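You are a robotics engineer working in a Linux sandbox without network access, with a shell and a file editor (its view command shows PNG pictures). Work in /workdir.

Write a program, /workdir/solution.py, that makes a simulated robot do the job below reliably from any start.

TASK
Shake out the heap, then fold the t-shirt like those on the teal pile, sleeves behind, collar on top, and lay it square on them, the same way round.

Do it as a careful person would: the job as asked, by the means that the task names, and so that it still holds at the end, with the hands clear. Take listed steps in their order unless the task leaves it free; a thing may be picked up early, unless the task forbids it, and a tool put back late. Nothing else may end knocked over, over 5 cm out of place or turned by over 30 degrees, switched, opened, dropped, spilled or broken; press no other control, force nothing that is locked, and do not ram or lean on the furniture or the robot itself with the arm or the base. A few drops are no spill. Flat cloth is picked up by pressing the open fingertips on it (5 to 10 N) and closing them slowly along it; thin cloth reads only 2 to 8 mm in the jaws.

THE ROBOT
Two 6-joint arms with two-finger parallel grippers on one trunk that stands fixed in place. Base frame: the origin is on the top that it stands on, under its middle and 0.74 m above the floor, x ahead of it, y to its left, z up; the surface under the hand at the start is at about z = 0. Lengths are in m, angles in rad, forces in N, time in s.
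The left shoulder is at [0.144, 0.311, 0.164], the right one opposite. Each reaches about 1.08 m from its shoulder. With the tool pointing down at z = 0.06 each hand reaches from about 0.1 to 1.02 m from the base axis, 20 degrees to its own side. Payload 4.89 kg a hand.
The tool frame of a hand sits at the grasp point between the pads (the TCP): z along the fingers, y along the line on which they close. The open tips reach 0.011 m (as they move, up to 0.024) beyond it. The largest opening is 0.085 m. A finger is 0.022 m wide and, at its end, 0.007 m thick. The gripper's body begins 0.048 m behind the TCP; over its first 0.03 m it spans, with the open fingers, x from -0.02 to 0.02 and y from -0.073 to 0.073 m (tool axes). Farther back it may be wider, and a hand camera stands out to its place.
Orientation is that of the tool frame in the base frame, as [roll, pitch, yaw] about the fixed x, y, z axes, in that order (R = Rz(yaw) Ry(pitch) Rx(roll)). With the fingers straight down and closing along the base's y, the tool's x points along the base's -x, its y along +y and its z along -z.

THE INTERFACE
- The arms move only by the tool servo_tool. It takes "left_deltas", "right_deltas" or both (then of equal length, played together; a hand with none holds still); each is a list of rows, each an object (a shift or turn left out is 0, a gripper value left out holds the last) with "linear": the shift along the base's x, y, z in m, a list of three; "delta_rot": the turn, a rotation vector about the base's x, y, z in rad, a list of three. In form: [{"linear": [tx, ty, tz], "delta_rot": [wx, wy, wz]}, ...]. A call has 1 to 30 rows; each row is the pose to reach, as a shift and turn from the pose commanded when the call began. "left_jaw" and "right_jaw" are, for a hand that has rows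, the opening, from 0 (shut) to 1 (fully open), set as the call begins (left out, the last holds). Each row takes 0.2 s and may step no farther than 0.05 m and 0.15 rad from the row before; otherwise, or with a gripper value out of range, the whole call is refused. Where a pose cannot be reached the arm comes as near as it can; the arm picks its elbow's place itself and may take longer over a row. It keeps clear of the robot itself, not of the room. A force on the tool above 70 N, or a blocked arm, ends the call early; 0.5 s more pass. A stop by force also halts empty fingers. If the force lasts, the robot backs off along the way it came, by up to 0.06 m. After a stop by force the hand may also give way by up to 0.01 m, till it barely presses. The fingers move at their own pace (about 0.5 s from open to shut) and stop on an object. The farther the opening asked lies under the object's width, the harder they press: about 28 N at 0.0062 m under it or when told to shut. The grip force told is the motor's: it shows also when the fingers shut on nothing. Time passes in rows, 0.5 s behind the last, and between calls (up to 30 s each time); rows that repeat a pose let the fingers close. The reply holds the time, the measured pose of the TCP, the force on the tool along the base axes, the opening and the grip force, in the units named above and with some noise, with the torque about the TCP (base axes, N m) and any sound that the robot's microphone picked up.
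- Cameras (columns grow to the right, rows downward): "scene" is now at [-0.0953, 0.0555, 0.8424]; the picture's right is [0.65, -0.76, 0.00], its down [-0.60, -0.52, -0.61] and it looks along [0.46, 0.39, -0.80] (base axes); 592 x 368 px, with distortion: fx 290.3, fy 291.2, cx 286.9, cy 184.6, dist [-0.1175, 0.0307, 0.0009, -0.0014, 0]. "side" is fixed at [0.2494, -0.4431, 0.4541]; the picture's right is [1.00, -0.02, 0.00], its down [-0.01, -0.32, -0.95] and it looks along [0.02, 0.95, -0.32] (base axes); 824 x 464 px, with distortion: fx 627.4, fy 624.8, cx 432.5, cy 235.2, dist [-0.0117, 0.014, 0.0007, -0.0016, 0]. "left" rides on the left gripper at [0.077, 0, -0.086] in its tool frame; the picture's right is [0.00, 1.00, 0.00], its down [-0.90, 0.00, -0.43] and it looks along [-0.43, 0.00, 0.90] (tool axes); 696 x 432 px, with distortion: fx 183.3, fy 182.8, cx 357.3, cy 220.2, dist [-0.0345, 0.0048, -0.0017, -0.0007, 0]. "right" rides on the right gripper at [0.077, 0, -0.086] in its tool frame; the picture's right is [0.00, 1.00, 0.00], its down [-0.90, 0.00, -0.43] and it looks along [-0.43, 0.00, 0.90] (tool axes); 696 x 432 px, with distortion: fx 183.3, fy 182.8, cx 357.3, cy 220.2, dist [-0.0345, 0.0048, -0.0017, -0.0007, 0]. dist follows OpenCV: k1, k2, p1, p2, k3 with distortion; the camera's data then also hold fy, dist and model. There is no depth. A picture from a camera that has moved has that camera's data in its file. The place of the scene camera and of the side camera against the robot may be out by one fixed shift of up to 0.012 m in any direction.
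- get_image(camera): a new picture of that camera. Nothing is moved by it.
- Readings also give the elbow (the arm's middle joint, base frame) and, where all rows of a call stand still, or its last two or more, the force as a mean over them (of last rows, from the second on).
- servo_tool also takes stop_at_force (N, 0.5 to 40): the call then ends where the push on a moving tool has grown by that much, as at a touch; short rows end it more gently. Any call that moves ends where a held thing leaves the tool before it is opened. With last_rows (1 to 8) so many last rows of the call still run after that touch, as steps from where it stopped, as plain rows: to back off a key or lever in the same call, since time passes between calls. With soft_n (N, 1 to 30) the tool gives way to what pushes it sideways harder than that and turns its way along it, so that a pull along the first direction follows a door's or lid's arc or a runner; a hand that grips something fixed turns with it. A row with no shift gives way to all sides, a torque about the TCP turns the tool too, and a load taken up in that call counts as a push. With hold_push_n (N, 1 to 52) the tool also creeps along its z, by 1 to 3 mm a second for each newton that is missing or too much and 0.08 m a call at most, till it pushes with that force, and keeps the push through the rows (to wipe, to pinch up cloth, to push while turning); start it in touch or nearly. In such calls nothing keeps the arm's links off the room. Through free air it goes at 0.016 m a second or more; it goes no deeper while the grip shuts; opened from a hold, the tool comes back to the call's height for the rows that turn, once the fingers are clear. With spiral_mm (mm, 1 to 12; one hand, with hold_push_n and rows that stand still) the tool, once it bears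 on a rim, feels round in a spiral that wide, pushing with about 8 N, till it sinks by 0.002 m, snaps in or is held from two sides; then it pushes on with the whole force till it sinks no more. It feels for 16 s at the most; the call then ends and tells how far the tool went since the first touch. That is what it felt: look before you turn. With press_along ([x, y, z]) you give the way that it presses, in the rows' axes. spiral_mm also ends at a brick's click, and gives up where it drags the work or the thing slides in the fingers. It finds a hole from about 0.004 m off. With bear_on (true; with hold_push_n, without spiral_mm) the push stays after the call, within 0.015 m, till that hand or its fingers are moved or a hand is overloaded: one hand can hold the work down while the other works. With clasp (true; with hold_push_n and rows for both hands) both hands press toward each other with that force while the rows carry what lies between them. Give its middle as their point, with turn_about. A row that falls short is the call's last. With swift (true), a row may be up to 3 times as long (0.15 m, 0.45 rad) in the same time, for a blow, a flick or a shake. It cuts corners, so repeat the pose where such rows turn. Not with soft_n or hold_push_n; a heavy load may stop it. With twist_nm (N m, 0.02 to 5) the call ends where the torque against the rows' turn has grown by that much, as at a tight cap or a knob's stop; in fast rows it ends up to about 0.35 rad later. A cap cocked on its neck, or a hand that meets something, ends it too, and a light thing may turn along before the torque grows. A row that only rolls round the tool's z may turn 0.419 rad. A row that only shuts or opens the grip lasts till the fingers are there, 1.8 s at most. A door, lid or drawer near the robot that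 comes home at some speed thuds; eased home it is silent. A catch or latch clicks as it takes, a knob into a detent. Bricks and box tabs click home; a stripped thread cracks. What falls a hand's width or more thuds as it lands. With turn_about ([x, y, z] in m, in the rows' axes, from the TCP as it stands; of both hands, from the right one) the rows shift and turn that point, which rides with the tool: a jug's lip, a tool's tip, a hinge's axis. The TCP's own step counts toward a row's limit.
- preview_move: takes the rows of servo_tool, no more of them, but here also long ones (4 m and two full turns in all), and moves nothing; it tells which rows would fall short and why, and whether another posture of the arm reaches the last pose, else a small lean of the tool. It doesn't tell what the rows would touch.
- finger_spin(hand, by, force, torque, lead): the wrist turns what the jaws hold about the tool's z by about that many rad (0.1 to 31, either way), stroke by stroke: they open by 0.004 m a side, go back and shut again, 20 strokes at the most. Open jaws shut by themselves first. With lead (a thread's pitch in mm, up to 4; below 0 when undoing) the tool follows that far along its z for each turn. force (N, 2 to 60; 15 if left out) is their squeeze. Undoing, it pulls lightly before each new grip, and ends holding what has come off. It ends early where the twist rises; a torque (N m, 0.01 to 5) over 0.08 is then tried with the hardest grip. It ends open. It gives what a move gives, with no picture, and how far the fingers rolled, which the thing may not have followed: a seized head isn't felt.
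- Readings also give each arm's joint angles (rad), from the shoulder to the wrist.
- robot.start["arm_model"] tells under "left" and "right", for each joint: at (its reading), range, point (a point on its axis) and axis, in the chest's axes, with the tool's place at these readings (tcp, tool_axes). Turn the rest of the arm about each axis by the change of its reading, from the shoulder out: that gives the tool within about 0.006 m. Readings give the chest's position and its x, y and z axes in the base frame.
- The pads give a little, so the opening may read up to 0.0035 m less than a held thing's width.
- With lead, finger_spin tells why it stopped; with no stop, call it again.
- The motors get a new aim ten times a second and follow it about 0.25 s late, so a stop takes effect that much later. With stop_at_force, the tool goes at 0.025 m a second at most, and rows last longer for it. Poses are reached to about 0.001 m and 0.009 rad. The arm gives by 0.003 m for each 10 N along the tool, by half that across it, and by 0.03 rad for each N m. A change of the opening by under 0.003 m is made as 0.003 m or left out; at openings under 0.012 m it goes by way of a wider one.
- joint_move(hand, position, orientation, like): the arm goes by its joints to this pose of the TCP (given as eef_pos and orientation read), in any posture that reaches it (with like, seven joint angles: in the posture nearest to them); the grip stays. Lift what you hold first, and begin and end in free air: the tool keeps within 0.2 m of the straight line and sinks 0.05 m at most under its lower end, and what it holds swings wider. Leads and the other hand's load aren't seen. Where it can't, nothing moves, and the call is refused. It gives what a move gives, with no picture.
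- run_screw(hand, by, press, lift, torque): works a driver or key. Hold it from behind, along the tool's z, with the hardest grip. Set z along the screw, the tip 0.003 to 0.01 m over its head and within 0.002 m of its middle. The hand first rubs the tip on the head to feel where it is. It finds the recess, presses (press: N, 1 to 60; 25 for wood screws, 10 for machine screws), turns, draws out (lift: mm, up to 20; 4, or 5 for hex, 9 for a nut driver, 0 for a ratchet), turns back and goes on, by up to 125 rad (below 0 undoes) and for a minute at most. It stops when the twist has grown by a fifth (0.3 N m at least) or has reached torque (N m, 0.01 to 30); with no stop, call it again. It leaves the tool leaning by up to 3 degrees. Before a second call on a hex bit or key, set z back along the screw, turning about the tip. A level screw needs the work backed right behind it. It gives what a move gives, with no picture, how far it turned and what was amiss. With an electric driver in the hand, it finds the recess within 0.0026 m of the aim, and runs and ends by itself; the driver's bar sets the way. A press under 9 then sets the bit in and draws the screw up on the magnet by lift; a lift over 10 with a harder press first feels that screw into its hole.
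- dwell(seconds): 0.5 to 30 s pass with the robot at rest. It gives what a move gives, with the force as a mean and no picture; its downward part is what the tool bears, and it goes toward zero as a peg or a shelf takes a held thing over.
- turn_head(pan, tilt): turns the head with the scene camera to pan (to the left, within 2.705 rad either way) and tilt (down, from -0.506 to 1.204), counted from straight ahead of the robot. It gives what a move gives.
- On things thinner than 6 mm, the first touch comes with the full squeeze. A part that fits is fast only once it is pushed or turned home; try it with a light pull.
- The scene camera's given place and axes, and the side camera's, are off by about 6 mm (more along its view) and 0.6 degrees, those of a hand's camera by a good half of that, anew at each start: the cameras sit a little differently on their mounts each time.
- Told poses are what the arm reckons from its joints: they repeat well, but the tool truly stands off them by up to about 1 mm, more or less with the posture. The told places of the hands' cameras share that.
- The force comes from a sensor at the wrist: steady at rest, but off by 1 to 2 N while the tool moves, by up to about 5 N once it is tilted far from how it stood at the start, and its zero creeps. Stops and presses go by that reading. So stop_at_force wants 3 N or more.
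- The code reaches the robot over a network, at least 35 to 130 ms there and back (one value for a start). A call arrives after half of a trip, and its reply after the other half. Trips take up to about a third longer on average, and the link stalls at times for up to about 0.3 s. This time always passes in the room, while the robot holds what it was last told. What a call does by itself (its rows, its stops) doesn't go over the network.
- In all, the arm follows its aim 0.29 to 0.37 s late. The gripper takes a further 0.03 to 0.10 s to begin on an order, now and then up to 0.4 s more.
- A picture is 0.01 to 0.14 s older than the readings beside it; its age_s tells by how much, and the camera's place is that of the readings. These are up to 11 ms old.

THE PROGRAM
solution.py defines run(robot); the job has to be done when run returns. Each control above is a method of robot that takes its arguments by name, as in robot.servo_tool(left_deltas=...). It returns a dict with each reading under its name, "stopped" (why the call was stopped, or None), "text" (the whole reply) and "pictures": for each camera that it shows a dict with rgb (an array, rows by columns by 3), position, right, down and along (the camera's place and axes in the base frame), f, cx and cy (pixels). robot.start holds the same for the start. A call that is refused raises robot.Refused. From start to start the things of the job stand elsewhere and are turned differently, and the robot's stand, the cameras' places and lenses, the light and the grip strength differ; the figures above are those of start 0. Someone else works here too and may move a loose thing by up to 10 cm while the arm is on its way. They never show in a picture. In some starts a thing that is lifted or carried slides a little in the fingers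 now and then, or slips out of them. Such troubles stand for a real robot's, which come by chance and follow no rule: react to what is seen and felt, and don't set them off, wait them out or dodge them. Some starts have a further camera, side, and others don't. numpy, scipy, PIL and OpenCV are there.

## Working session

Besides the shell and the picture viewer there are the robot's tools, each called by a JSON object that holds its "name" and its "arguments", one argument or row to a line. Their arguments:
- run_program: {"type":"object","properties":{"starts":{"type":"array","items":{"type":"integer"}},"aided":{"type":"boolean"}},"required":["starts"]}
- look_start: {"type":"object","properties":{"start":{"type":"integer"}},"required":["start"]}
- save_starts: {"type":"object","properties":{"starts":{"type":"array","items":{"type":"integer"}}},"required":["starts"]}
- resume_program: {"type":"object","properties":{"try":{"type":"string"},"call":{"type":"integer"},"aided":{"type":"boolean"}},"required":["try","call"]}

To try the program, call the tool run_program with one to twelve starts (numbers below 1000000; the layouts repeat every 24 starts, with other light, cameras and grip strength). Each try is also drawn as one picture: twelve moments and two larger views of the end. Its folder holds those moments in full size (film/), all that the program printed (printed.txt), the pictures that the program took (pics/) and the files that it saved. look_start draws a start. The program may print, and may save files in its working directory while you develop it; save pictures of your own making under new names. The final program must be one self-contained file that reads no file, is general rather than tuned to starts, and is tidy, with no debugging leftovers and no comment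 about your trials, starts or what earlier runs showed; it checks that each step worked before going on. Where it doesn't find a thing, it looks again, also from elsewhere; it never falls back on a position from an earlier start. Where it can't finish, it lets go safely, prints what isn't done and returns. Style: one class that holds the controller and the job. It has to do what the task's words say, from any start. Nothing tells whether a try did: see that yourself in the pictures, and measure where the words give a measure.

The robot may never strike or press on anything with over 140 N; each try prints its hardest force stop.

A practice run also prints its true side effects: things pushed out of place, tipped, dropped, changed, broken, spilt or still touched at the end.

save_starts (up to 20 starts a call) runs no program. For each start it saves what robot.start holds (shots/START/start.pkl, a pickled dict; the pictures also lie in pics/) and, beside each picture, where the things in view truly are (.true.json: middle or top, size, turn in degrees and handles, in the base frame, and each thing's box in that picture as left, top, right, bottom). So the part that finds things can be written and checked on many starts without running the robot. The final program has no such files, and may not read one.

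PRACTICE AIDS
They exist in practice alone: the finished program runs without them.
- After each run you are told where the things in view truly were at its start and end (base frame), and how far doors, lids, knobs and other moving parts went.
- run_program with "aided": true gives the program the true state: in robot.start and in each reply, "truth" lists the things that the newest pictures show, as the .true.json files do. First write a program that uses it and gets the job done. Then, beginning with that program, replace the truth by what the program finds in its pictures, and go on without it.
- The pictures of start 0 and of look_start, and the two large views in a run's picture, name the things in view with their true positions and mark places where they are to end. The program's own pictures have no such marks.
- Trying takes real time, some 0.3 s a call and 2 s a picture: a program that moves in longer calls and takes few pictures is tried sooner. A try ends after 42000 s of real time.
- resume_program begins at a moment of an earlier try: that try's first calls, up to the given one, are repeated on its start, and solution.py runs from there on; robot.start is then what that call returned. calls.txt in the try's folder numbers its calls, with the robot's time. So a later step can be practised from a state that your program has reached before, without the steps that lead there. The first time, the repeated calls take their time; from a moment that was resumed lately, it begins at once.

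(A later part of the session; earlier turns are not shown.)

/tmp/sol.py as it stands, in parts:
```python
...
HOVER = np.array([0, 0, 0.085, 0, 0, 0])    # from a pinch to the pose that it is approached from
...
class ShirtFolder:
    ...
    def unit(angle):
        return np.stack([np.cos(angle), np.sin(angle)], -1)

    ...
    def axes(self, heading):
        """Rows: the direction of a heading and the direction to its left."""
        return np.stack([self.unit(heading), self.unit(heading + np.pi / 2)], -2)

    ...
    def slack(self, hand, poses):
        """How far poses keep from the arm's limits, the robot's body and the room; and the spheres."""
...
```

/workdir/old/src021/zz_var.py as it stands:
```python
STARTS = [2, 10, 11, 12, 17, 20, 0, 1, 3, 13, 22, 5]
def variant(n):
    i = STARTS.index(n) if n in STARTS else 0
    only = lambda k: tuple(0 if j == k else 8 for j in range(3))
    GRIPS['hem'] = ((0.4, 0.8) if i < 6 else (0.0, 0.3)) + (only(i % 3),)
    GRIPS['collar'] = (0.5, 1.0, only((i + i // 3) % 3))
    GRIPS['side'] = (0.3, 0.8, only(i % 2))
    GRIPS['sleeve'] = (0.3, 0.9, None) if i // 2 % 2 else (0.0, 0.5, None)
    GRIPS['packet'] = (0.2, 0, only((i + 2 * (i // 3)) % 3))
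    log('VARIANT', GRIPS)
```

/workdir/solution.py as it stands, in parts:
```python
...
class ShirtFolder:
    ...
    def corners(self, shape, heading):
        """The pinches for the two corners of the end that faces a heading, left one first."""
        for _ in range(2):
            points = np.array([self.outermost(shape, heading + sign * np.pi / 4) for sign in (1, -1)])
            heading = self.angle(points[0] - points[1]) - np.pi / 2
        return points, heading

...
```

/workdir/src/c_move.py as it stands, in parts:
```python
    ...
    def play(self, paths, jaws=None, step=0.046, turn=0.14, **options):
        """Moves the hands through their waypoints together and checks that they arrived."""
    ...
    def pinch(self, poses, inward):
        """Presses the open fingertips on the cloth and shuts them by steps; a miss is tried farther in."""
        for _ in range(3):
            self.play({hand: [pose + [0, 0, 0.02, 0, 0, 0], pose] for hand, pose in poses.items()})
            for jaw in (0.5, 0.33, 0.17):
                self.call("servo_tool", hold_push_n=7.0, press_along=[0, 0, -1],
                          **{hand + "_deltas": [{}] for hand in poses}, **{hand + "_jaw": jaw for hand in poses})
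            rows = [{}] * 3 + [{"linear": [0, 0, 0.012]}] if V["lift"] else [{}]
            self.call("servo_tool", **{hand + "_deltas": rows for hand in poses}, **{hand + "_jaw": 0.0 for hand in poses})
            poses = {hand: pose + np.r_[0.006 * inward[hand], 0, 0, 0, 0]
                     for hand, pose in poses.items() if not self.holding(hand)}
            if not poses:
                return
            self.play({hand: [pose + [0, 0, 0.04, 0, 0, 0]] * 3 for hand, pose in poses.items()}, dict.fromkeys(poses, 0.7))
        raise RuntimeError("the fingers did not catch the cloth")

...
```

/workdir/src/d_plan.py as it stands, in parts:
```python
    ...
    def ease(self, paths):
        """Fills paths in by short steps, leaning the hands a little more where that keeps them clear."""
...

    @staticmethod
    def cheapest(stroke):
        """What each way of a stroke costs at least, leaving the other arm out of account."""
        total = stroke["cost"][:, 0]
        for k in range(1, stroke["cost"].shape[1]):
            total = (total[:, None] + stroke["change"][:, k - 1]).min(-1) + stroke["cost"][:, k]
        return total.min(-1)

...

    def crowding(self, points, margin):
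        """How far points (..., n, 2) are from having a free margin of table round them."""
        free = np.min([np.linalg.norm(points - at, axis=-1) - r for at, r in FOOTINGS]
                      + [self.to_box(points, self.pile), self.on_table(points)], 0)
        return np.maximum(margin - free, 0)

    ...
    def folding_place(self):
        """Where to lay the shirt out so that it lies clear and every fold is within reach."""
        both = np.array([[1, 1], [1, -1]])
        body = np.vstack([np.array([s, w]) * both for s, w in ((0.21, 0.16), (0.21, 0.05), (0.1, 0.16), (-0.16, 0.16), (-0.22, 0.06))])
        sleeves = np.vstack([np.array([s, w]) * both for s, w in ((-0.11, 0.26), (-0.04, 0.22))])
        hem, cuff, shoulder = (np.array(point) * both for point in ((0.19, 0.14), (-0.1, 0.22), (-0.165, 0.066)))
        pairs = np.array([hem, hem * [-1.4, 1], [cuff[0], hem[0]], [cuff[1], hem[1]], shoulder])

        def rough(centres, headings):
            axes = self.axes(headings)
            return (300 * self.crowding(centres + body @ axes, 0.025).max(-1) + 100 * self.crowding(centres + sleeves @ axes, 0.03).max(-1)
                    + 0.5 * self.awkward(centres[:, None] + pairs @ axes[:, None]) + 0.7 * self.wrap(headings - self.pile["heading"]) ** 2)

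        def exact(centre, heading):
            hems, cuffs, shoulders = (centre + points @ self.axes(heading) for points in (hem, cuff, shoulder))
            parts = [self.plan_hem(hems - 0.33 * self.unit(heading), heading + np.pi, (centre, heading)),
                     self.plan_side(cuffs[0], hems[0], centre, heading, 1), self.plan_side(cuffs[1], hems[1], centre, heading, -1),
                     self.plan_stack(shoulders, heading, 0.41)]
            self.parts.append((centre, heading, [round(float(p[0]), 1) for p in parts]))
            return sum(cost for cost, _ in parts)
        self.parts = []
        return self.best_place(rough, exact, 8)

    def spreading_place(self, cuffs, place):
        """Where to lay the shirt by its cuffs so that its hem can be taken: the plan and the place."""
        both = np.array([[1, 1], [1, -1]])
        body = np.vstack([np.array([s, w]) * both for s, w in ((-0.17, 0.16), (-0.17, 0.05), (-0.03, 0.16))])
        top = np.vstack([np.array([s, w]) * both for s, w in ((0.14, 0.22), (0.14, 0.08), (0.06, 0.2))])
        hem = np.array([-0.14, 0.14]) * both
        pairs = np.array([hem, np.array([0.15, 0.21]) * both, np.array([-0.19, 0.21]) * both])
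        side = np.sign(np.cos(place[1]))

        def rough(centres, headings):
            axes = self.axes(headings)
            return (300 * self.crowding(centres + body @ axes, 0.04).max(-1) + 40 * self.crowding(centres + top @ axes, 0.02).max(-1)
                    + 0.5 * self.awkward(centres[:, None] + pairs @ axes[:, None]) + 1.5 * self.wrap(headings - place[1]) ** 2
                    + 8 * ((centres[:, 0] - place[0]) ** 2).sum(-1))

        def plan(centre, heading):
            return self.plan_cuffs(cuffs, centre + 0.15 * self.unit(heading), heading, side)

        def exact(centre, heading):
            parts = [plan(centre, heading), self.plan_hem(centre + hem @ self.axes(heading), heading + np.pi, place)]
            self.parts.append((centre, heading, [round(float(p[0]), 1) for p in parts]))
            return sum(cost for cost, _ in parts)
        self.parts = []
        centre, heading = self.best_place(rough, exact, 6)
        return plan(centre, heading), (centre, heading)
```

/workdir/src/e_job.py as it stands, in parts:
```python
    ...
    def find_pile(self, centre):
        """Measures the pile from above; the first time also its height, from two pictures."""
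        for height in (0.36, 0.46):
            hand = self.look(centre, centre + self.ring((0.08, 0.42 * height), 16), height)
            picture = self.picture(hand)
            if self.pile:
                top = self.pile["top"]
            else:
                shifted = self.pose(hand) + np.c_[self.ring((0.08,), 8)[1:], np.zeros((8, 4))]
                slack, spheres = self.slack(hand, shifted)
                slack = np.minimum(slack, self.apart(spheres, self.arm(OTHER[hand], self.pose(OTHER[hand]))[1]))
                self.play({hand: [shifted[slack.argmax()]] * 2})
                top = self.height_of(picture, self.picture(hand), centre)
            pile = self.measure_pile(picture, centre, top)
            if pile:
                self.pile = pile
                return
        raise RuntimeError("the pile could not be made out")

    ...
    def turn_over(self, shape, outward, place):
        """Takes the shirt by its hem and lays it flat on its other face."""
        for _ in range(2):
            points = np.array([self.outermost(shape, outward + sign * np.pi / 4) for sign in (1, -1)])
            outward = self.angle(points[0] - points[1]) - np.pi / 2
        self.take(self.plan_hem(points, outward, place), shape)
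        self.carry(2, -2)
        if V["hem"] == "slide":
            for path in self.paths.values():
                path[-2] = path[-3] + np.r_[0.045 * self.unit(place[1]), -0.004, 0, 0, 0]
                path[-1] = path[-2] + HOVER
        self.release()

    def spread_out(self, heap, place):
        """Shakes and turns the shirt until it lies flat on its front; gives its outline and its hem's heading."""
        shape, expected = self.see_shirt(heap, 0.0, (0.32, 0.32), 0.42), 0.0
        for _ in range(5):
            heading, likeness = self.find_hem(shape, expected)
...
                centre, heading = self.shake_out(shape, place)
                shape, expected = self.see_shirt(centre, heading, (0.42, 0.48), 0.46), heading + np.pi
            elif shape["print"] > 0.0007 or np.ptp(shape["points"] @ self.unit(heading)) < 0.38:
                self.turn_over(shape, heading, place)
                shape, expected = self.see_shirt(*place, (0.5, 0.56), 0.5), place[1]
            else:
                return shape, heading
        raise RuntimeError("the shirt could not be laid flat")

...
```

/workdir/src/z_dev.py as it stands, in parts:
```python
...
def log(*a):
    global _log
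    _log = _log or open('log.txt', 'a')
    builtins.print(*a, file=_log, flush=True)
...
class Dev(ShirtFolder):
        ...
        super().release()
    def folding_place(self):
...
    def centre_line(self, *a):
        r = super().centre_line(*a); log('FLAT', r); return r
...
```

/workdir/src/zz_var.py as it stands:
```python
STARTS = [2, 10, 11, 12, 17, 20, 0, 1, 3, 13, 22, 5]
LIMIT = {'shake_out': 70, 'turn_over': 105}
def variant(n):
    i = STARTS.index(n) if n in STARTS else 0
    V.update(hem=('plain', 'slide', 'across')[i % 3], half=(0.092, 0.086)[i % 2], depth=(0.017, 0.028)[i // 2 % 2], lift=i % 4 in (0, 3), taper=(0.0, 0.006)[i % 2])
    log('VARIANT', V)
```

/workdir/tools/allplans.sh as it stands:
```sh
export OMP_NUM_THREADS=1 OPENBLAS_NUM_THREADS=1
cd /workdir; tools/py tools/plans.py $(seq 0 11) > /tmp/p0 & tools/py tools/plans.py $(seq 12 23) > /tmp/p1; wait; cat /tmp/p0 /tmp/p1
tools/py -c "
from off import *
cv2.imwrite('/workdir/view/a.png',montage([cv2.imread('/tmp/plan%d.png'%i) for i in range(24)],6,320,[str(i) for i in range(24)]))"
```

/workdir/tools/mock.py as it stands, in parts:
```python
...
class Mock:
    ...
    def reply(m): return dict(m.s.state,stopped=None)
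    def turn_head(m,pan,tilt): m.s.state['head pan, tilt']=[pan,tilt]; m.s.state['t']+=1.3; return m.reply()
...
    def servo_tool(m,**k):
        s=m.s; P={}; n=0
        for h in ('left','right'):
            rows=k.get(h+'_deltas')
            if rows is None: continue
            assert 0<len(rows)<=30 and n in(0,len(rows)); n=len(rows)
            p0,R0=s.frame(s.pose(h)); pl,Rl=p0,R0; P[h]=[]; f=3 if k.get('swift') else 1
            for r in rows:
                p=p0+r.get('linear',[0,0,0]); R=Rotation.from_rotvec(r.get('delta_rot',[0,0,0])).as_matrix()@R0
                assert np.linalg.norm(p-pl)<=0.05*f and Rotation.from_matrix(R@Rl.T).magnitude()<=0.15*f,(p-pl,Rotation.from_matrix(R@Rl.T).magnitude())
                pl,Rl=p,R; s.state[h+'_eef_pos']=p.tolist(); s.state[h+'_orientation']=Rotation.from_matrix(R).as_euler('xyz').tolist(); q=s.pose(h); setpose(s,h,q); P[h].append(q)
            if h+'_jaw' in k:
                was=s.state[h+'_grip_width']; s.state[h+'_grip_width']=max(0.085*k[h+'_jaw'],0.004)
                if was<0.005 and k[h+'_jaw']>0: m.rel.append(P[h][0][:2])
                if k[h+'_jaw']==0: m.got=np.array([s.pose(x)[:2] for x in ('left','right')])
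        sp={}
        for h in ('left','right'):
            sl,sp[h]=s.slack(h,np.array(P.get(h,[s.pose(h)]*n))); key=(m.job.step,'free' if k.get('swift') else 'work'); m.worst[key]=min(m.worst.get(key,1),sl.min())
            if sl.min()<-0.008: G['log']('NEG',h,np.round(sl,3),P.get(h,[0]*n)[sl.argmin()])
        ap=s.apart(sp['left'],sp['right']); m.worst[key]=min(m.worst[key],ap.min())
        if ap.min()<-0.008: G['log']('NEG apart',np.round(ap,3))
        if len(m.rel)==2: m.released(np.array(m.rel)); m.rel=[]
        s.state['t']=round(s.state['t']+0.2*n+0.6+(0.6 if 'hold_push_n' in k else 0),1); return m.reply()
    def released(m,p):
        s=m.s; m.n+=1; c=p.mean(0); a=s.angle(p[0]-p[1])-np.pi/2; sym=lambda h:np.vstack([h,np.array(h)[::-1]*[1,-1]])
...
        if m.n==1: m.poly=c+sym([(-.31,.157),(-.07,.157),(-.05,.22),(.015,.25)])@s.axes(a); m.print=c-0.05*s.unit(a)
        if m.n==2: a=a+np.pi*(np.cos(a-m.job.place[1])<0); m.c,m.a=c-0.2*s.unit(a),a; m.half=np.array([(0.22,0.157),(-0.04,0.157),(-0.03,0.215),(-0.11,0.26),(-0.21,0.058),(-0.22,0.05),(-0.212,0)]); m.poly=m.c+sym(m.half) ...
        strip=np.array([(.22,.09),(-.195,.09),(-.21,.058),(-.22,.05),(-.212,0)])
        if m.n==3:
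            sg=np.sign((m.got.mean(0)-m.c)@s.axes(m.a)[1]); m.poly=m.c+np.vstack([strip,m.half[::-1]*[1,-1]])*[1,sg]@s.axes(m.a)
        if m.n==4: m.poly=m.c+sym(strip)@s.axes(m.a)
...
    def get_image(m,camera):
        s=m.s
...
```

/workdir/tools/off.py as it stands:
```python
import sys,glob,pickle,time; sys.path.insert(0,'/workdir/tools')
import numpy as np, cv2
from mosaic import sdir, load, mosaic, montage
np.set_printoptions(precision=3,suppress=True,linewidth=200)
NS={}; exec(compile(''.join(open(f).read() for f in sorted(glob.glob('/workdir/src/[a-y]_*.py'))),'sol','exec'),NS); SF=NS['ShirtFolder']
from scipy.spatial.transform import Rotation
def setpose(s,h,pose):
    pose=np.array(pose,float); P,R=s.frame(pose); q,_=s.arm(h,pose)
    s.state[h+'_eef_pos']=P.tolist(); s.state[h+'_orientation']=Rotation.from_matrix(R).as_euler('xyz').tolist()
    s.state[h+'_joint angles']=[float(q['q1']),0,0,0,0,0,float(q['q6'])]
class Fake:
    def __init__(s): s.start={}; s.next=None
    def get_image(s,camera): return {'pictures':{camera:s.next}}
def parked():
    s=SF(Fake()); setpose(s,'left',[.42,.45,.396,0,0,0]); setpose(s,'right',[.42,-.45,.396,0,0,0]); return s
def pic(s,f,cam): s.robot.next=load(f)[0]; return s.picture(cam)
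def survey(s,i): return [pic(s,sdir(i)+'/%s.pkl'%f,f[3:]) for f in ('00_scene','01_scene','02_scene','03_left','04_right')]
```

View /workdir/view/a.png

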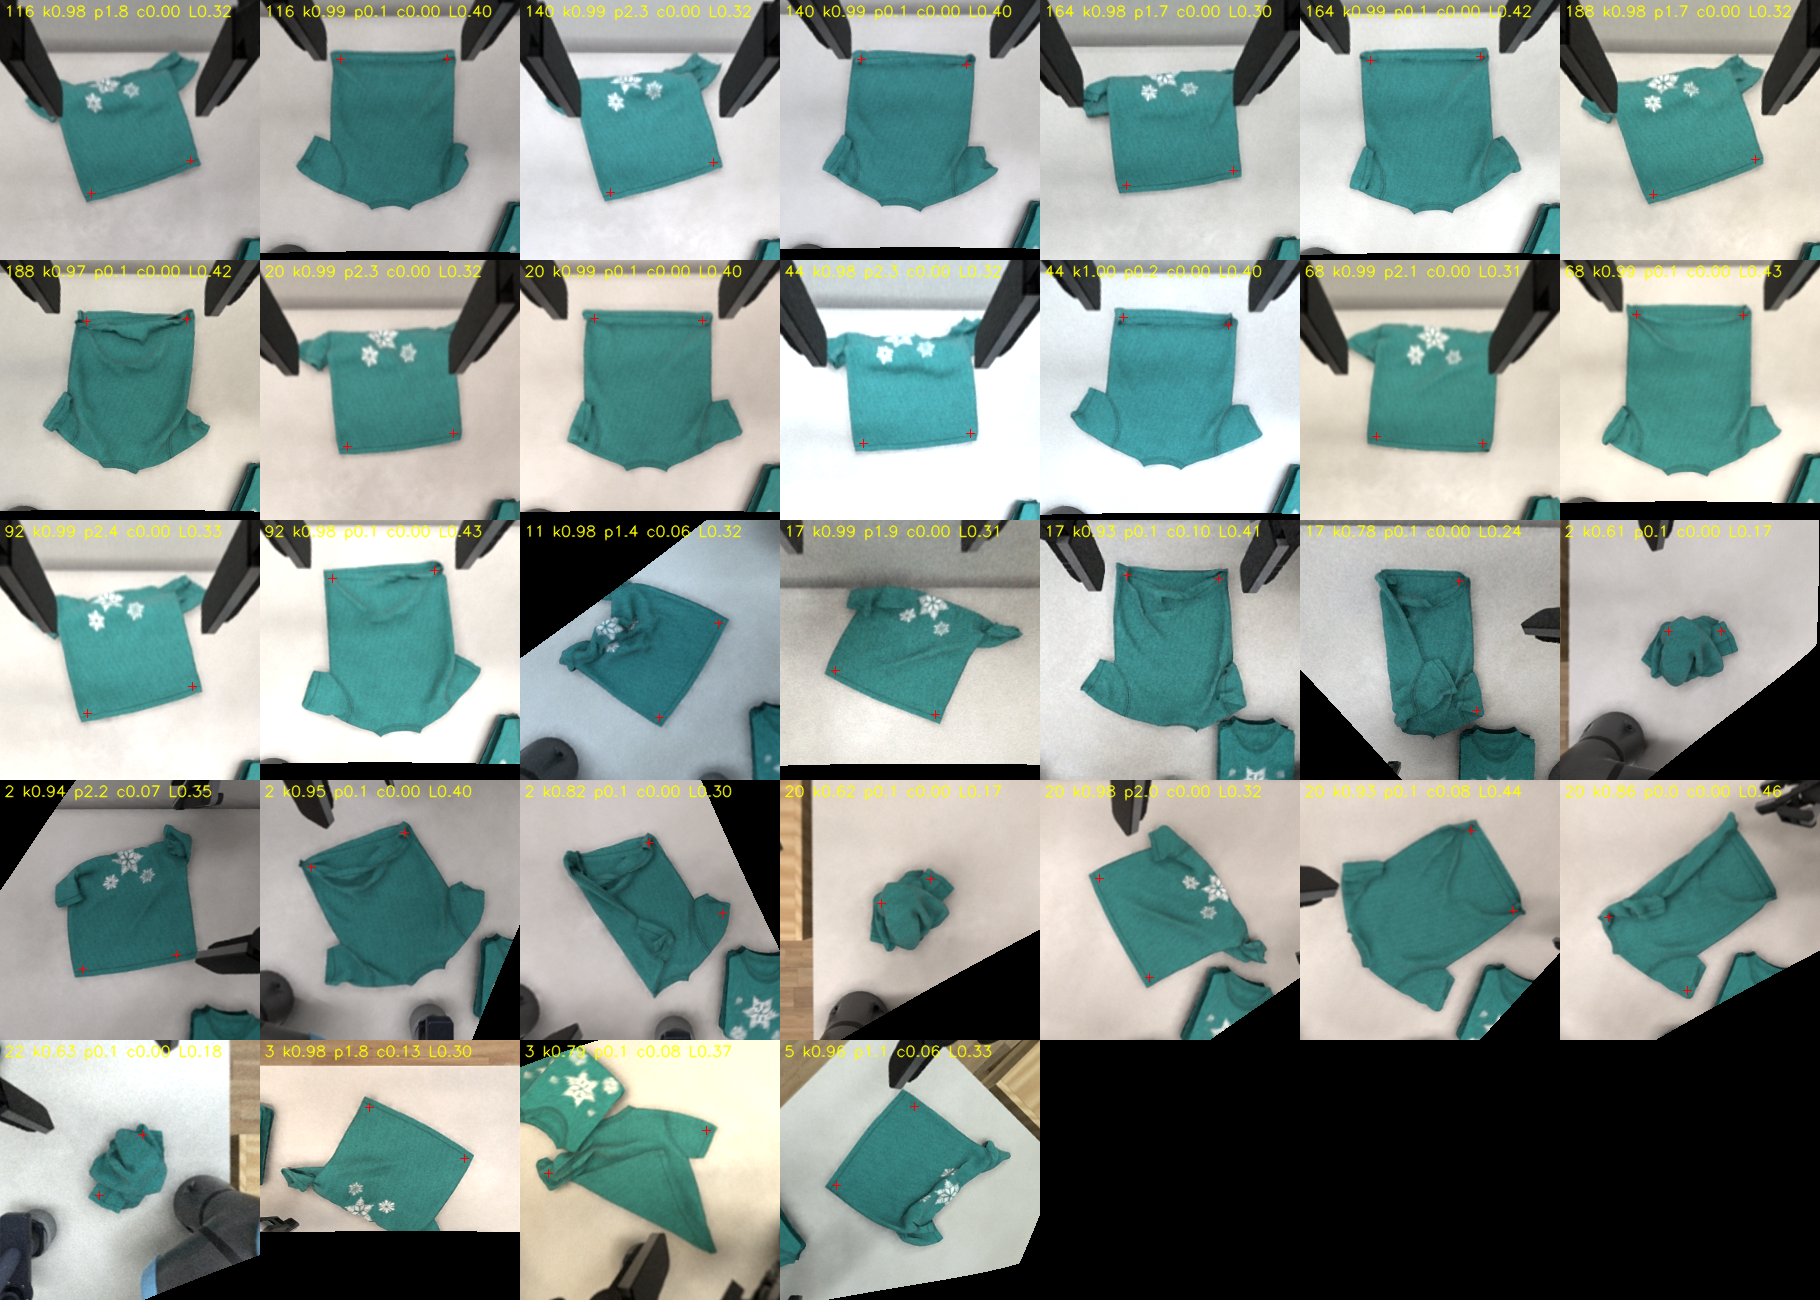

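```bash
cd /workdir && python3 - <<'EOF'
p='src/e_job.py'; s=open(p).read()
s=s.replace('if likeness < 0.8:','if likeness < 0.87:').replace('elif likeness < 0.88 or shape["print"] > 0.001 or','elif shape["print"] > 0.0007 or')
open(p,'w').write(s)
p='tools/mock.py'; s=open(p).read()
s=s.replace("        if m.n==5: m.poly=m.c+sym([(0,.09),(.21,.09),(.225,.05)])@s.axes(m.a); m.print=m.c+0.08*s.unit(m.a)\n        if m.n==6: m.poly=None\n","        if m.n==5: m.poly=None\n")
s=s.replace("    def servo_tool(m","    def dwell(m,seconds): m.s.state['t']+=seconds; return m.reply()\n    def servo_tool(m")
s=s.replace("m.c,m.a=c-0.2*s.unit(a),a;","a=a+np.pi*(np.cos(a-m.job.place[1])<0); m.c,m.a=c-0.2*s.unit(a),a;")
s=s.replace("if m.n<=2 and np.cos(s.pile['heading'])<0: a+=np.pi","if m.n==1 and np.cos(m.job.place[1])<0: a+=np.pi")
open(p,'w').write(s)
p='src/z_dev.py'; s=open(p).read()
s=s.replace("    def centre_line(","    def folding_place(self):\n        self.place = super().folding_place(); log('PLACE', self.place); return self.place\n    def centre_line(")
open(p,'w').write(s)
EOF
export OMP_NUM_THREADS=1 OPENBLAS_NUM_THREADS=1; (tools/py tools/mock.py 2 7 11 12 17 20 > /tmp/m0 2>&1 &  tools/py tools/mock.py 0 4 3 13 16 5 > /tmp/m1 2>&1; wait); cat /tmp/m0 /tmp/m1
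```

```text
2 t 114.2 cpu 14 released 5 {}
7 t 114.4 cpu 14 released 5 {}
Not done: the pile could not be made out
11 t 88.2 cpu 12 released 4 {}
12 t 110.6 cpu 12 released 5 {}
17 t 115.0 cpu 14 released 5 {('turn_over', 'work'): -0.029}
20 t 109.0 cpu 12 released 5 {}
0 t 112.8 cpu 15 released 5 {}
4 t 120.0 cpu 16 released 5 {('shake_out', 'free'): -0.004, ('shake_out', 'work'): -0.016}
3 t 113.6 cpu 15 released 5 {}
13 t 116.6 cpu 14 released 5 {}
16 t 119.4 cpu 16 released 5 {('fold_sides', 'free'): -0.013, ('fold_sides', 'work'): -0.015}
5 t 119.8 cpu 21 released 5 {('turn_over', 'work'): -0.006}
```

```bash
cd /workdir && grep -E "PLAN|NEG|STEP|FAIL|PLACE" /tmp/mock_start17/log.txt | cut -c1-330; for i in 4 16; do grep -E "PLAN|NEG|FAIL|PLACE" /tmp/mock_start$i/log.txt | cut -c1-300; done; tail -12 /tmp/mock_start11/log.txt | cut -c1-250; ls /tmp/mock_start11
```

```text
STEP survey 0.0 ()
PLACE (array([0.46, 0.  ]), np.float64(-3.552713678800501e-15))
STEP spread_out 10.0 (array([0.287, 0.197]), (array([0.46, 0.  ]), np.float64(-3.552713678800501e-15)))
STEP shake_out 11.2 
PLAN shake_out cost 0.7 apart 0.050
PLAN   left slack 0.022 [ 0.25   0.3    0.005 -0.499  0.248 -0.067] [ 0.65   0.21   0.04  -0.711 -0.102  0.187] spin -12 leans 0.26 0.21
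PLAN   right slack 0.023 [ 0.292  0.103  0.002  0.102  0.006 -0.06 ] [ 0.65  -0.21   0.04  -0.11  -0.207 -0.06 ] spin -12 leans 0.06 0.22
STEP turn_over 33.8 
PLAN turn_over cost 0.4 apart 0.125
PLAN   left slack 0.016 [ 0.359  0.139 -0.002 -1.571 -0.06  -0.   ] [ 0.65   0.141  0.012 -1.571 -0.06   0.   ] spin -0 leans 0.06 0.06
PLAN   right slack 0.027 [ 0.359 -0.139 -0.002  1.571 -0.06  -0.   ] [ 0.65  -0.141  0.012  1.571 -0.26   0.   ] spin -0 leans 0.06 0.26
NEG left [ 0.016  0.016 -0.029 -0.029 -0.029] [ 0.695  0.141  0.008 -1.571 -0.06   0.   ]
NEG right [ 0.027  0.027 -0.018 -0.018 -0.018] [ 0.695 -0.141  0.008  1.571 -0.26   0.   ]
STEP fold_sides 56.6 
PLAN fold_sides cost 0.8 apart 0.012
PLAN   left slack 0.039 [ 0.373  0.223 -0.002  0.003 -0.     0.06 ] [ 0.374 -0.026  0.015  0.003 -0.198 -0.54 ] spin 0 leans 0.06 0.58
PLAN   right slack 0.021 [ 0.653  0.138  0.001  0.003 -0.25   0.059] [ 0.654  0.053  0.015  0.003 -0.198 -0.54 ] spin 0 leans 0.26 0.58
PLAN fold_sides cost 0.5 apart 0.032
PLAN   left slack 0.022 [ 0.652 -0.139  0.001  0.003 -0.25  -0.061] [ 0.651 -0.048  0.015  0.003 -0.202  0.54 ] spin 0 leans 0.26 0.58
PLAN   right slack 0.035 [ 0.347 -0.237 -0.002  0.003  0.    -0.06 ] [ 0.346  0.042  0.015  0.003 -0.202  0.54 ] spin 0 leans 0.06 0.58
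STEP stack 86.0 (array([0.45 , 0.001]), np.float64(0.0029172239130540083))
PLAN stack cost 4.3 apart 0.010
PLAN   left slack 0.020 [ 0.265  0.07   0.006  0.    -0.5    0.15 ] [ 0.158 -0.14   0.062 -0.038  1.146  0.253] spin -2 leans 0.52 1.17
PLAN   right slack 0.001 [ 0.265 -0.07   0.005  0.    -0.375 -0.15 ] [ 0.152 -0.284  0.062 -0.038  0.993  0.012] spin -2 leans 0.40 0.99
STEP check 113.2 ()
PLACE (array([0.42, 0.06]), np.float64(0.2617993877991456))
PLAN shake_out cost 14.8 apart 0.001
PLAN   left slack 0.009 [ 0.225  0.662  0.005 -0.569 -0.243  0.084] [ 0.498  0.211  0.04  -1.084 -0.053 -0.028] spin -30 leans 0.26 0.06
PLAN   right slack -0.004 [ 0.383  0.539  0.009  0.843 -0.13  -0.386] [ 0.659 -0.177  0.04   0.328 -0.401 -0.057] spin -30 leans 0.41 0.40
NEG apart [-0.009 -0.016 -0.016 -0.007  0.001]
PLAN turn_over cost 0.2 apart 0.089
PLAN   left slack 0.052 [ 0.256  0.033 -0.002 -1.174 -0.055 -0.023] [ 0.567  0.245  0.012 -1.309 -0.058 -0.016] spin -8 leans 0.06 0.06
PLAN   right slack 0.020 [ 0.363 -0.222 -0.002 -1.174 -0.055 -0.023] [ 0.64  -0.026  0.012 -1.309 -0.258 -0.016] spin -8 leans 0.06 0.26
PLAN fold_sides cost 0.4 apart 0.014
PLAN   left slack 0.018 [ 0.569  0.242 -0.001  0.261 -0.136  0.026] [ 0.591  0.159  0.015  0.261  0.14  -0.522] spin 0 leans 0.14 0.54
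PLAN   right slack 0.017 [ 0.251  0.26  -0.001  0.261  0.105  0.09 ] [ 0.323 -0.009  0.015  0.261  0.14  -0.522] spin 0 leans 0.14 0.54
PLAN fold_sides cost 0.3 apart 0.026
PLAN   left slack 0.020 [ 0.64  -0.023  0.001  0.261 -0.226 -0.123] [ 0.618  0.059  0.015  0.261 -0.14   0.522] spin 0 leans 0.26 0.54
PLAN   right slack 0.046 [ 0.373 -0.196 -0.002  0.261  0.016 -0.058] [ 0.302  0.069  0.015  0.261 -0.14   0.522] spin 0 leans 0.06 0.54
PLAN stack cost 7.3 apart 0.010
PLAN   left slack 0.005 [ 0.212  0.079  0.005  0.262 -0.401  0.048] [ 0.122  0.276  0.062 -0.153  1.011 -0.204] spin -24 leans 0.40 1.03
PLAN   right slack 0.007 [ 0.25  -0.06   0.005  0.262 -0.323 -0.242] [ 0.1    0.13   0.062 -0.153  1.107 -0.442] spin -24 leans 0.40 1.19
PLACE (array([ 0.32, -0.18]), np.float64(2.879793265790637))
PLAN shake_out cost 1.5 apart 0.013
PLAN   left slack 0.050 [ 0.188 -0.224  0.007 -2.6    0.397  0.309] [ 0.141 -0.096  0.04  -3.068 -0.004  0.06 ] spin -27 leans 0.50 0.06
PLAN   right slack 0.020 [ 0.322 -0.373  0.005  0.728  0.227  0.121] [ 0.249 -0.502  0.04   0.26   0.215 -0.058] spin -27 leans 0.26 0.22
PLAN turn_over cost 2.2 apart 0.025
PLAN   left slack 0.021 [ 0.441 -0.09  -0.002 -1.311  0.058  0.015] [ 0.173  0.005  0.012 -1.833  0.058 -0.016] spin -30 leans 0.06 0.06
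PLAN   right slack 0.030 [ 0.512 -0.357 -0.002 -1.311  0.058  0.015] [ 0.1   -0.266  0.012 -1.833  0.539  0.465] spin -30 leans 0.06 0.71
PLAN fold_sides cost 17.2 apart -0.013
PLAN   left slack 0.009 [ 0.1   -0.263  0.005 -0.262 -0.598  0.181] [ 0.122 -0.181  0.015 -0.262  0.14   0.522] spin 0 leans 0.63 0.54
PLAN   right slack 0.003 [ 0.368 -0.44   0.004  0.338 -0.183 -0.234] [ 0.441 -0.169  0.015  0.338  0.175  0.523] spin 0 leans 0.30 0.55
NEG apart [ 0.149  0.158  0.172  0.191  0.179  0.168  0.097  0.031 -0.002 -0.013]
NEG apart [ 0.003  0.009  0.011  0.012  0.018  0.025  0.03   0.034  0.035  0.033  0.031  0.029  0.021  0.013  0.006  0.    -0.012 -0.015 -0.01   0.     0.012  0.026  0.028  0.035  0.043  0.049  0.054  0.06
PLAN fold_sides cost 0.9 apart 0.025
PLAN   left slack 0.041 [ 0.171  0.004 -0.002 -3.404  0.016  0.058] [ 0.148 -0.083  0.015 -3.404 -0.14  -0.102] spin 0 leans 0.06 0.17
PLAN   right slack 0.007 [ 0.49   0.02  -0.002 -0.262  0.016  0.058] [ 0.418 -0.25   0.015 -0.262 -0.14  -0.522] spin 0 leans 0.06 0.54
PLAN stack cost 9.6 apart 0.003
PLAN   left slack 0.021 [ 0.529 -0.162  0.006 -0.261  0.522  0.016] [ 0.345  0.254  0.062 -0.242 -0.263 -0.287] spin 1 leans 0.52 0.39
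PLAN   right slack 0.032 [ 0.492 -0.299  0.008 -0.261  0.565 -0.306] [ 0.31   0.112  0.062 -0.242 -0.71  -0.203] spin 1 leans 0.64 0.74
    servo_tool 12 t 82.6 real 0 L [ 0.557  0.127  0.015  0.39  -0.205  0.499] [0.0, 0.0, 0.0] 0.004 R [ 0.24   0.095  0.015  0.39  -0.005  0.499] [0.0, 0.0, 0.0] 0.004 
    servo_tool 5 t 84.2 real 0 L [ 0.549  0.146  0.134  0.39  -0.205  0.499] [0.0, 0.0, 0.0] 0.025500000000000002 R [ 0.24   0.115  0.135  0.39  -0.005  0.499] [0.0, 0.0, 0.0] 0.025500000000000002 
DONE fold_sides 84.2 (array([0.35 , 0.097]), np.float64(0.38988809987931816)) 
STEP stack 84.2 (array([0.35 , 0.097]), np.float64(0.38988809987931816))
    servo_tool 3 t 85.4 real 0 L [ 0.549  0.146  0.134  0.39  -0.205  0.499] [0.0, 0.0, 0.0] 0.025500000000000002 R [ 0.174 -0.107  0.256  0.5    0.175 -0.303] [0.0, 0.0, 0.0] 0.085 
BOX stack {'centre': array([ 0.196, -0.097]), 'heading': np.float64(-0.0), 'size': array([0.38, 0.36])}
    servo_tool 3 t 86.6 real 0 L [ 0.549  0.146  0.134  0.39  -0.205  0.499] [0.0, 0.0, 0.0] 0.025500000000000002 R [ 0.193 -0.14   0.35   0.5   -0.     0.   ] [0.0, 0.0, 0.0] 0.085 
BOX stack {'centre': array([ 0.195, -0.098]), 'heading': np.float64(-0.0), 'size': array([0.382, 0.362])}
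FAIL stack 86.6 the pile could not be made out
STEP let_go 86.6 ()
    servo_tool 5 t 88.2 real 0 L [ 0.549  0.146  0.219  0.39  -0.205  0.499] [0.0, 0.0, 0.0] 0.0425 R [ 0.193 -0.14   0.435  0.5   -0.     0.   ] [0.0, 0.0, 0.0] 0.0425 
DONE let_go 88.2 None 
00_survey_scene.pkl
01_survey_scene.pkl
02_survey_scene.pkl
03_survey_look.pkl
04_survey_look.pkl
05_survey_look.pkl
06_survey_look.pkl
07_spread_out_look.pkl
08_spread_out_look.pkl
09_spread_out_look.pkl
10_fold_sides_look.pkl
11_stack_look.pkl
12_stack_look.pkl
log.txt
```

```bash
cd /workdir && python3 - <<'EOF'
p='src/e_job.py'; s=open(p).read()
s=s.replace('''            for path in self.paths.values():
                path[-2] = path[-3] + np.r_[0.045 * self.unit(place[1]), -0.004, 0, 0, 0]
                path[-1] = path[-2] + HOVER
''','''            shifts = np.linspace(0, 0.045, 6)[:, None] * np.r_[self.unit(place[1]), 0, 0, 0, 0] - [0, 0, 0.004, 0, 0, 0]
            clear = np.all([self.slack(hand, path[-3] + shifts)[0] > -0.003 for hand, path in self.paths.items()], 0)
            for path in self.paths.values():
                path[-2] = path[-3] + shifts[max(np.cumprod(clear).sum() - 1, 0)]
                path[-1] = path[-2] + HOVER
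''')
s=s.replace('''        raise RuntimeError("the pile could not be made out")''','''        if not self.pile:
            raise RuntimeError("the pile could not be made out")''')
open(p,'w').write(s)
p='src/c_move.py'; s=open(p).read()
s=s.replace("self.play({hand: [pose + [0, 0, 0.02, 0, 0, 0], pose] for hand, pose in poses.items()})","""down = {hand: [pose + [0, 0, 0.02, 0, 0, 0], pose] for hand, pose in poses.items()}
            self.play(self.ease(down) if len(down) == 2 else down)""")
open(p,'w').write(s)
p='src/d_plan.py'; s=open(p).read()
s=s.replace("((0.19, 0.14), (-0.1, 0.22), (-0.165, 0.066))","((0.2, 0.15), (-0.1, 0.245), (-0.17, 0.066))")
open(p,'w').write(s)
EOF
mkdir -p runs/999_start11 && cp /tmp/mock_start11/*.pkl runs/999_start11/ && R=0.45 tools/py tools/v.py 999 11 400 4 'spread_out#*' 'fold#*' r:spread_out#2; rm -r runs/999_start11; grep -E "HEM|FLAT|PLACE" /tmp/mock_start11/log.txt
```

```text
PLACE (array([0.36, 0.1 ]), np.float64(0.39269908169872014))
HEM [0.618 0.57 ] print 0.0000 cut 0.00 area 0.030 length 0.190
HEM [-2.622  0.998] print 0.0039 cut 0.00 area 0.116 length 0.330
HEM [0.378 0.997] print 0.0002 cut 0.04 area 0.150 length 0.445
FLAT (array([0.35 , 0.097]), np.float64(0.38988809987931816), np.float64(0.4397182170215017))
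```

View /workdir/view/a.png

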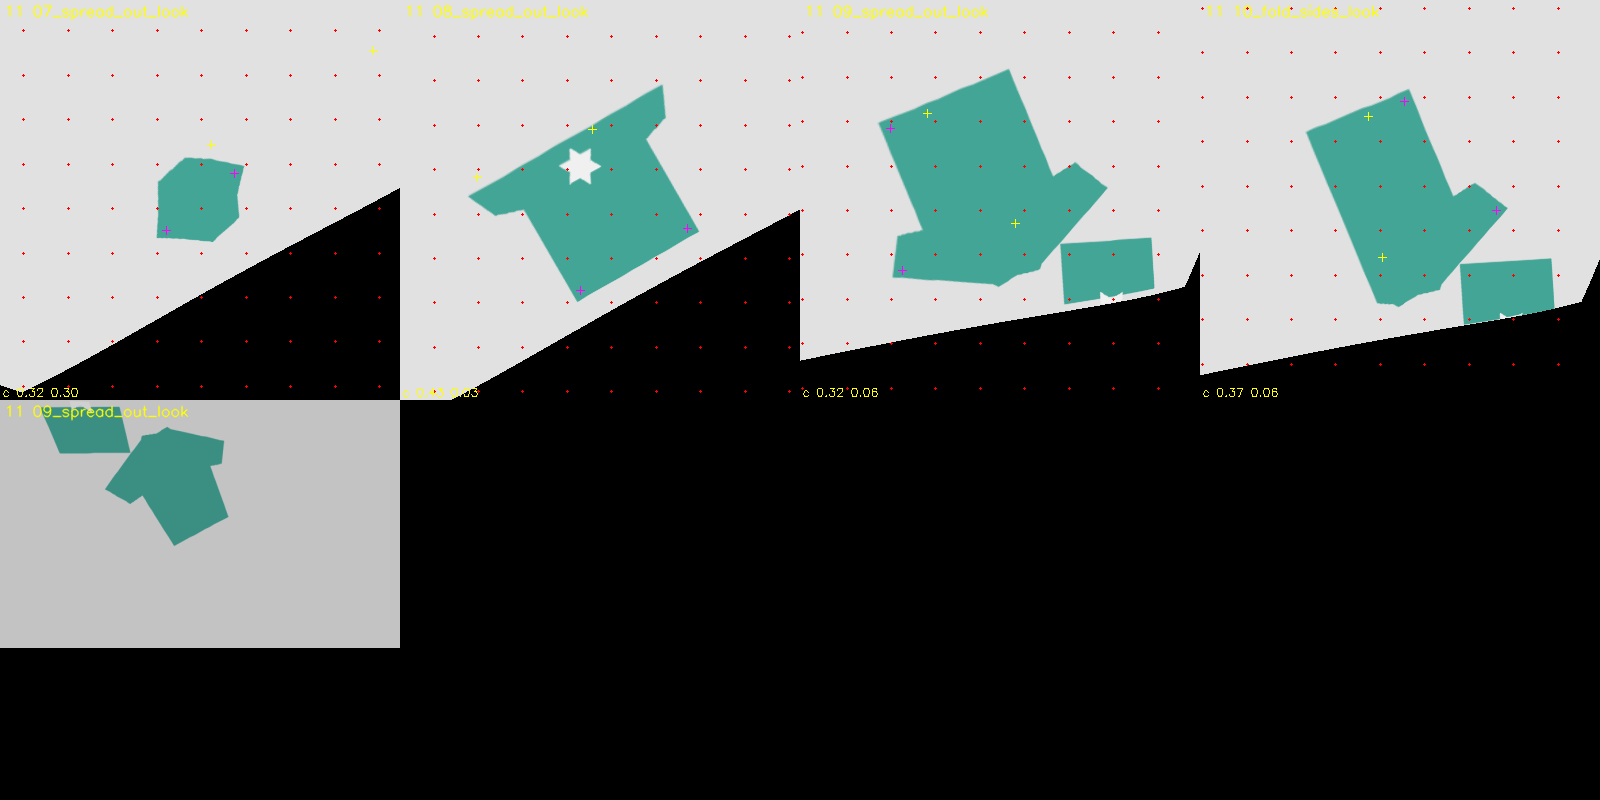

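```bash
cd /workdir && python3 - <<'EOF'
p='src/d_plan.py'; s=open(p).read()
a=s.index('        body = np.vstack([np.array([s, w]) * both for s, w in ((0.21'); b=s.index('        hem, cuff, shoulder = ')
s=s[:a]+'''        body = self.rim([(0.21, 0), (0.21, 0.16), (0.03, 0.16), (-0.16, 0.16), (-0.22, 0.05), (-0.22, 0)])
        sleeves = self.rim([(-0.04, 0.22), (-0.11, 0.26), (-0.16, 0.16)])
'''+s[b:]
s=s.replace("(300 * self.crowding(centres + body @ axes, 0.025).max(-1) + 100 * self.crowding(centres + sleeves @ axes, 0.03).max(-1)","(200 * self.crowding(centres + body @ axes, 0.035).max(-1) + 100 * self.crowding(centres + sleeves @ axes, 0.035).max(-1)")
a=s.index('        body = np.vstack([np.array([s, w]) * both for s, w in ((-0.17'); b=s.index('        hem = np.array([-0.14')
s=s[:a]+'''        body = self.rim([(-0.17, 0), (-0.17, 0.16), (0, 0.16)])
        top = self.rim([(0.06, 0.2), (0.14, 0.22), (0.14, 0)])
'''+s[b:]
s=s.replace('''    def crowding(self''','''    @staticmethod
    def rim(corners):
        """Points along a line through corners and along its mirror image."""
        half = np.linspace(corners[:-1], corners[1:], 3, endpoint=False).reshape(-1, 2)
        return np.vstack([half, corners[-1:], half * [1, -1], np.multiply(corners[-1:], [1, -1])])

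    def crowding(self''')
open(p,'w').write(s)
EOF
sed -i 's/^STARTS = .*/STARTS = [2, 7, 11, 12, 17, 20, 0, 4, 3, 13, 16, 5]/' src/zz_var.py
bash tools/allplans.sh; export OMP_NUM_THREADS=1 OPENBLAS_NUM_THREADS=1; (tools/py tools/mock.py 2 7 11 12 17 20 > /tmp/m0 2>&1 &  tools/py tools/mock.py 0 4 3 13 16 5 > /tmp/m1 2>&1; wait); cat /tmp/m0 /tmp/m1; grep -E "PLAN .*cost" /tmp/mock_start{2,7,11,12,17,20,0,4,3,13,16,5}/log.txt | awk '{printf "%s %s %s | ", $1,$2,$4; if ($2=="stack") print ""}' | sed 's#/tmp/mock_start##g; s#/log.txt:PLAN##g'
```

```text
0 [ 0.4  -0.06] -15 tot 10.8 [0.9, 1.1, 0.9, 7.6] rough 0.3 rank 3 |  [ 0.38 -0.02] -30 [2.2, 0.9] rough 0.2 rank 2 11s
1 [0.4  0.08] 15 tot 6.4 [0.6, 0.9, 0.9, 3.7] rough 0.3 rank 4 |  [0.4  0.04] 30 [2.4, 0.5] rough 0.1 rank 2 12s
2 [0.42 0.04] -45 tot 6.8 [0.2, 0.9, 0.1, 5.1] rough 0.5 rank 6 |  [0.4  0.14] -45 [1.0, 0.3] rough 0.1 rank 4 11s
3 [ 0.32 -0.2 ] 150 tot 16.6 [3.0, 3.6, 0.8, 7.5] rough 1.7 rank 1 |  [ 0.38 -0.3 ] -180 [0.5, 2.6] rough 1.4 rank 0 10s
4 [ 0.42 -0.08] -23 tot 10.4 [0.5, 0.9, 1.2, 7.7] rough 0.1 rank 0 |  [ 0.4  -0.02] -30 [3.9, 0.4] rough 0.1 rank 1 11s
5 [ 0.48 -0.3 ] -90 tot 10.7 [1.3, 0.3, 0.8, 6.0] rough 2.3 rank 4 |  [ 0.54 -0.32] -113 [1.2, 1.2] rough 0.3 rank 1 17s
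6 [0.4  0.06] 15 tot 9.7 [0.8, 0.9, 1.1, 6.4] rough 0.5 rank 4 |  [ 0.38 -0.02] 30 [2.0, 0.8] rough 0.2 rank 4 11s
7 [0.34 0.04] 15 tot 15.2 [2.1, 1.5, 1.2, 9.9] rough 0.5 rank 3 |  [0.32 0.06] 30 [1.6, 2.0] rough 0.5 rank 4 10s
8 [0.38 0.08] 15 tot 7.5 [0.6, 1.0, 1.0, 4.4] rough 0.5 rank 4 |  [0.38 0.04] 30 [2.1, 0.5] rough 0.2 rank 1 9s
9 [ 0.3 -0.2] 157 tot 15.7 [3.1, 4.7, 1.1, 4.9] rough 1.9 rank 0 |  [ 0.32 -0.24] -158 [1.2, 2.9] rough 1.6 rank 0 11s
10 [0.46 0.  ] -0 tot 6.3 [0.4, 1.0, 1.0, 3.7] rough 0.2 rank 0 |  [0.5 0. ] -0 [0.9, 0.4] rough 0.0 rank 0 9s
11 [0.42 0.1 ] 22 tot 4.9 [0.3, 1.2, 0.7, 2.5] rough 0.2 rank 0 |  [0.4  0.06] 37 [0.8, 0.2] rough 0.1 rank 2 10s
12 [0.44 0.08] 22 tot 5.6 [0.7, 0.7, 0.9, 3.3] rough 0.0 rank 0 |  [0.42 0.02] 30 [0.6, 0.6] rough 0.0 rank 1 10s
13 [ 0.32 -0.16] 157 tot 14.2 [2.2, 5.3, 0.7, 4.9] rough 1.1 rank 0 |  [ 0.38 -0.3 ] -180 [1.0, 1.8] rough 1.4 rank 2 11s
14 [ 0.38 -0.02] -15 tot 18.9 [0.4, 0.7, 0.7, 16.5] rough 0.6 rank 6 |  [ 0.38 -0.02] -30 [2.2, 0.3] rough 0.2 rank 2 10s
15 [ 0.5 -0.3] -90 tot 7.5 [1.3, 0.4, 0.5, 3.7] rough 1.6 rank 1 |  [ 0.5  -0.28] -105 [1.1, 0.9] rough 0.1 rank 0 20s
16 [ 0.3  -0.16] 150 tot 19.4 [3.0, 3.3, 0.9, 10.9] rough 1.3 rank 0 |  [ 0.34 -0.26] -165 [1.9, 2.5] rough 1.8 rank 3 14s
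17 [0.44 0.02] 15 tot 6.0 [0.3, 0.2, 0.6, 4.6] rough 0.3 rank 6 |  [0.42 0.  ] 22 [0.6, 0.3] rough 0.0 rank 2 10s
18 [0.38 0.04] -53 tot 9.1 [0.3, 1.5, 0.3, 6.2] rough 0.8 rank 6 |  [0.34 0.08] -53 [2.6, 0.2] rough 0.1 rank 1 11s
19 [ 0.38 -0.06] -15 tot 10.1 [0.8, 1.0, 0.8, 7.1] rough 0.4 rank 5 |  [ 0.36 -0.02] -38 [2.3, 0.8] rough 0.2 rank 3 10s
20 [0.42 0.  ] -68 tot 6.3 [0.3, 0.4, 0.1, 5.0] rough 0.5 rank 5 |  [0.42 0.04] -53 [3.0, 0.3] rough 0.0 rank 3 9s
21 [ 0.3 -0.2] 142 tot 21.9 [3.5, 2.6, 1.2, 11.3] rough 3.3 rank 5 |  [ 0.32 -0.2 ] 135 [4.9, 3.0] rough 1.8 rank 4 11s
22 [ 0.34 -0.16] 150 tot 11.6 [2.3, 3.0, 0.4, 4.9] rough 1.0 rank 0 |  [ 0.4  -0.26] -180 [2.2, 2.1] rough 1.5 rank 2 10s
23 [ 0.34 -0.26] -75 tot 12.0 [1.5, 1.0, 1.9, 3.4] rough 4.2 rank 2 |  [ 0.36 -0.22] -90 [8.5, 1.4] rough 0.2 rank 0 13s
2 t 113.4 cpu 16 released 5 {}
7 t 111.8 cpu 16 released 5 {}
11 t 112.0 cpu 17 released 5 {}
12 t 111.4 cpu 15 released 5 {}
17 t 114.6 cpu 16 released 5 {}
20 t 114.0 cpu 19 released 5 {}
0 t 113.0 cpu 18 released 5 {}
4 t 120.2 cpu 20 released 5 {}
3 t 116.6 cpu 17 released 5 {('fold_sides', 'free'): -0.079, ('stack', 'work'): -0.004}
13 t 114.4 cpu 17 released 5 {('fold_sides', 'free'): -0.012}
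16 t 116.2 cpu 19 released 5 {('stack', 'work'): -0.023}
5 t 114.4 cpu 21 released 5 {('turn_over', 'work'): -0.003, ('fold_sides', 'free'): -0.015}
2 shake_out 1.0 | 2 turn_over 0.4 | 2 fold_sides 0.4 | 2 fold_sides 0.0 | 2 stack 5.0 | 
7 shake_out 1.5 | 7 turn_over 2.0 | 7 fold_sides 1.6 | 7 fold_sides 1.0 | 7 stack 7.4 | 
11 shake_out 1.1 | 11 turn_over 2.4 | 11 fold_sides 2.7 | 11 fold_sides 0.6 | 11 stack 2.7 | 
12 shake_out 0.6 | 12 turn_over 0.6 | 12 fold_sides 0.7 | 12 fold_sides 0.7 | 12 stack 3.0 | 
17 shake_out 0.7 | 17 turn_over 0.4 | 17 fold_sides 0.8 | 17 fold_sides 0.5 | 17 stack 4.3 | 
20 shake_out 2.2 | 20 turn_over 1.6 | 20 fold_sides 0.1 | 20 fold_sides 0.1 | 20 stack 5.8 | 
0 shake_out 2.1 | 0 turn_over 0.8 | 0 fold_sides 0.7 | 0 fold_sides 0.4 | 0 stack 12.4 | 
4 shake_out 3.4 | 4 turn_over 0.4 | 4 fold_sides 0.6 | 4 fold_sides 1.0 | 4 stack 7.2 | 
3 shake_out 0.6 | 3 turn_over 1.7 | 3 fold_sides 14.0 | 3 fold_sides 0.4 | 3 stack 7.3 | 
13 shake_out 0.9 | 13 turn_over 2.0 | 13 fold_sides 14.1 | 13 fold_sides 0.9 | 13 stack 4.7 | 
16 shake_out 1.5 | 16 turn_over 2.6 | 16 fold_sides 3.4 | 16 fold_sides 0.6 | 16 stack 9.3 | 
5 shake_out 0.8 | 5 turn_over 3.3 | 5 fold_sides 24.8 | 5 fold_sides 1.0 | 5 stack 4.8 | 
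```

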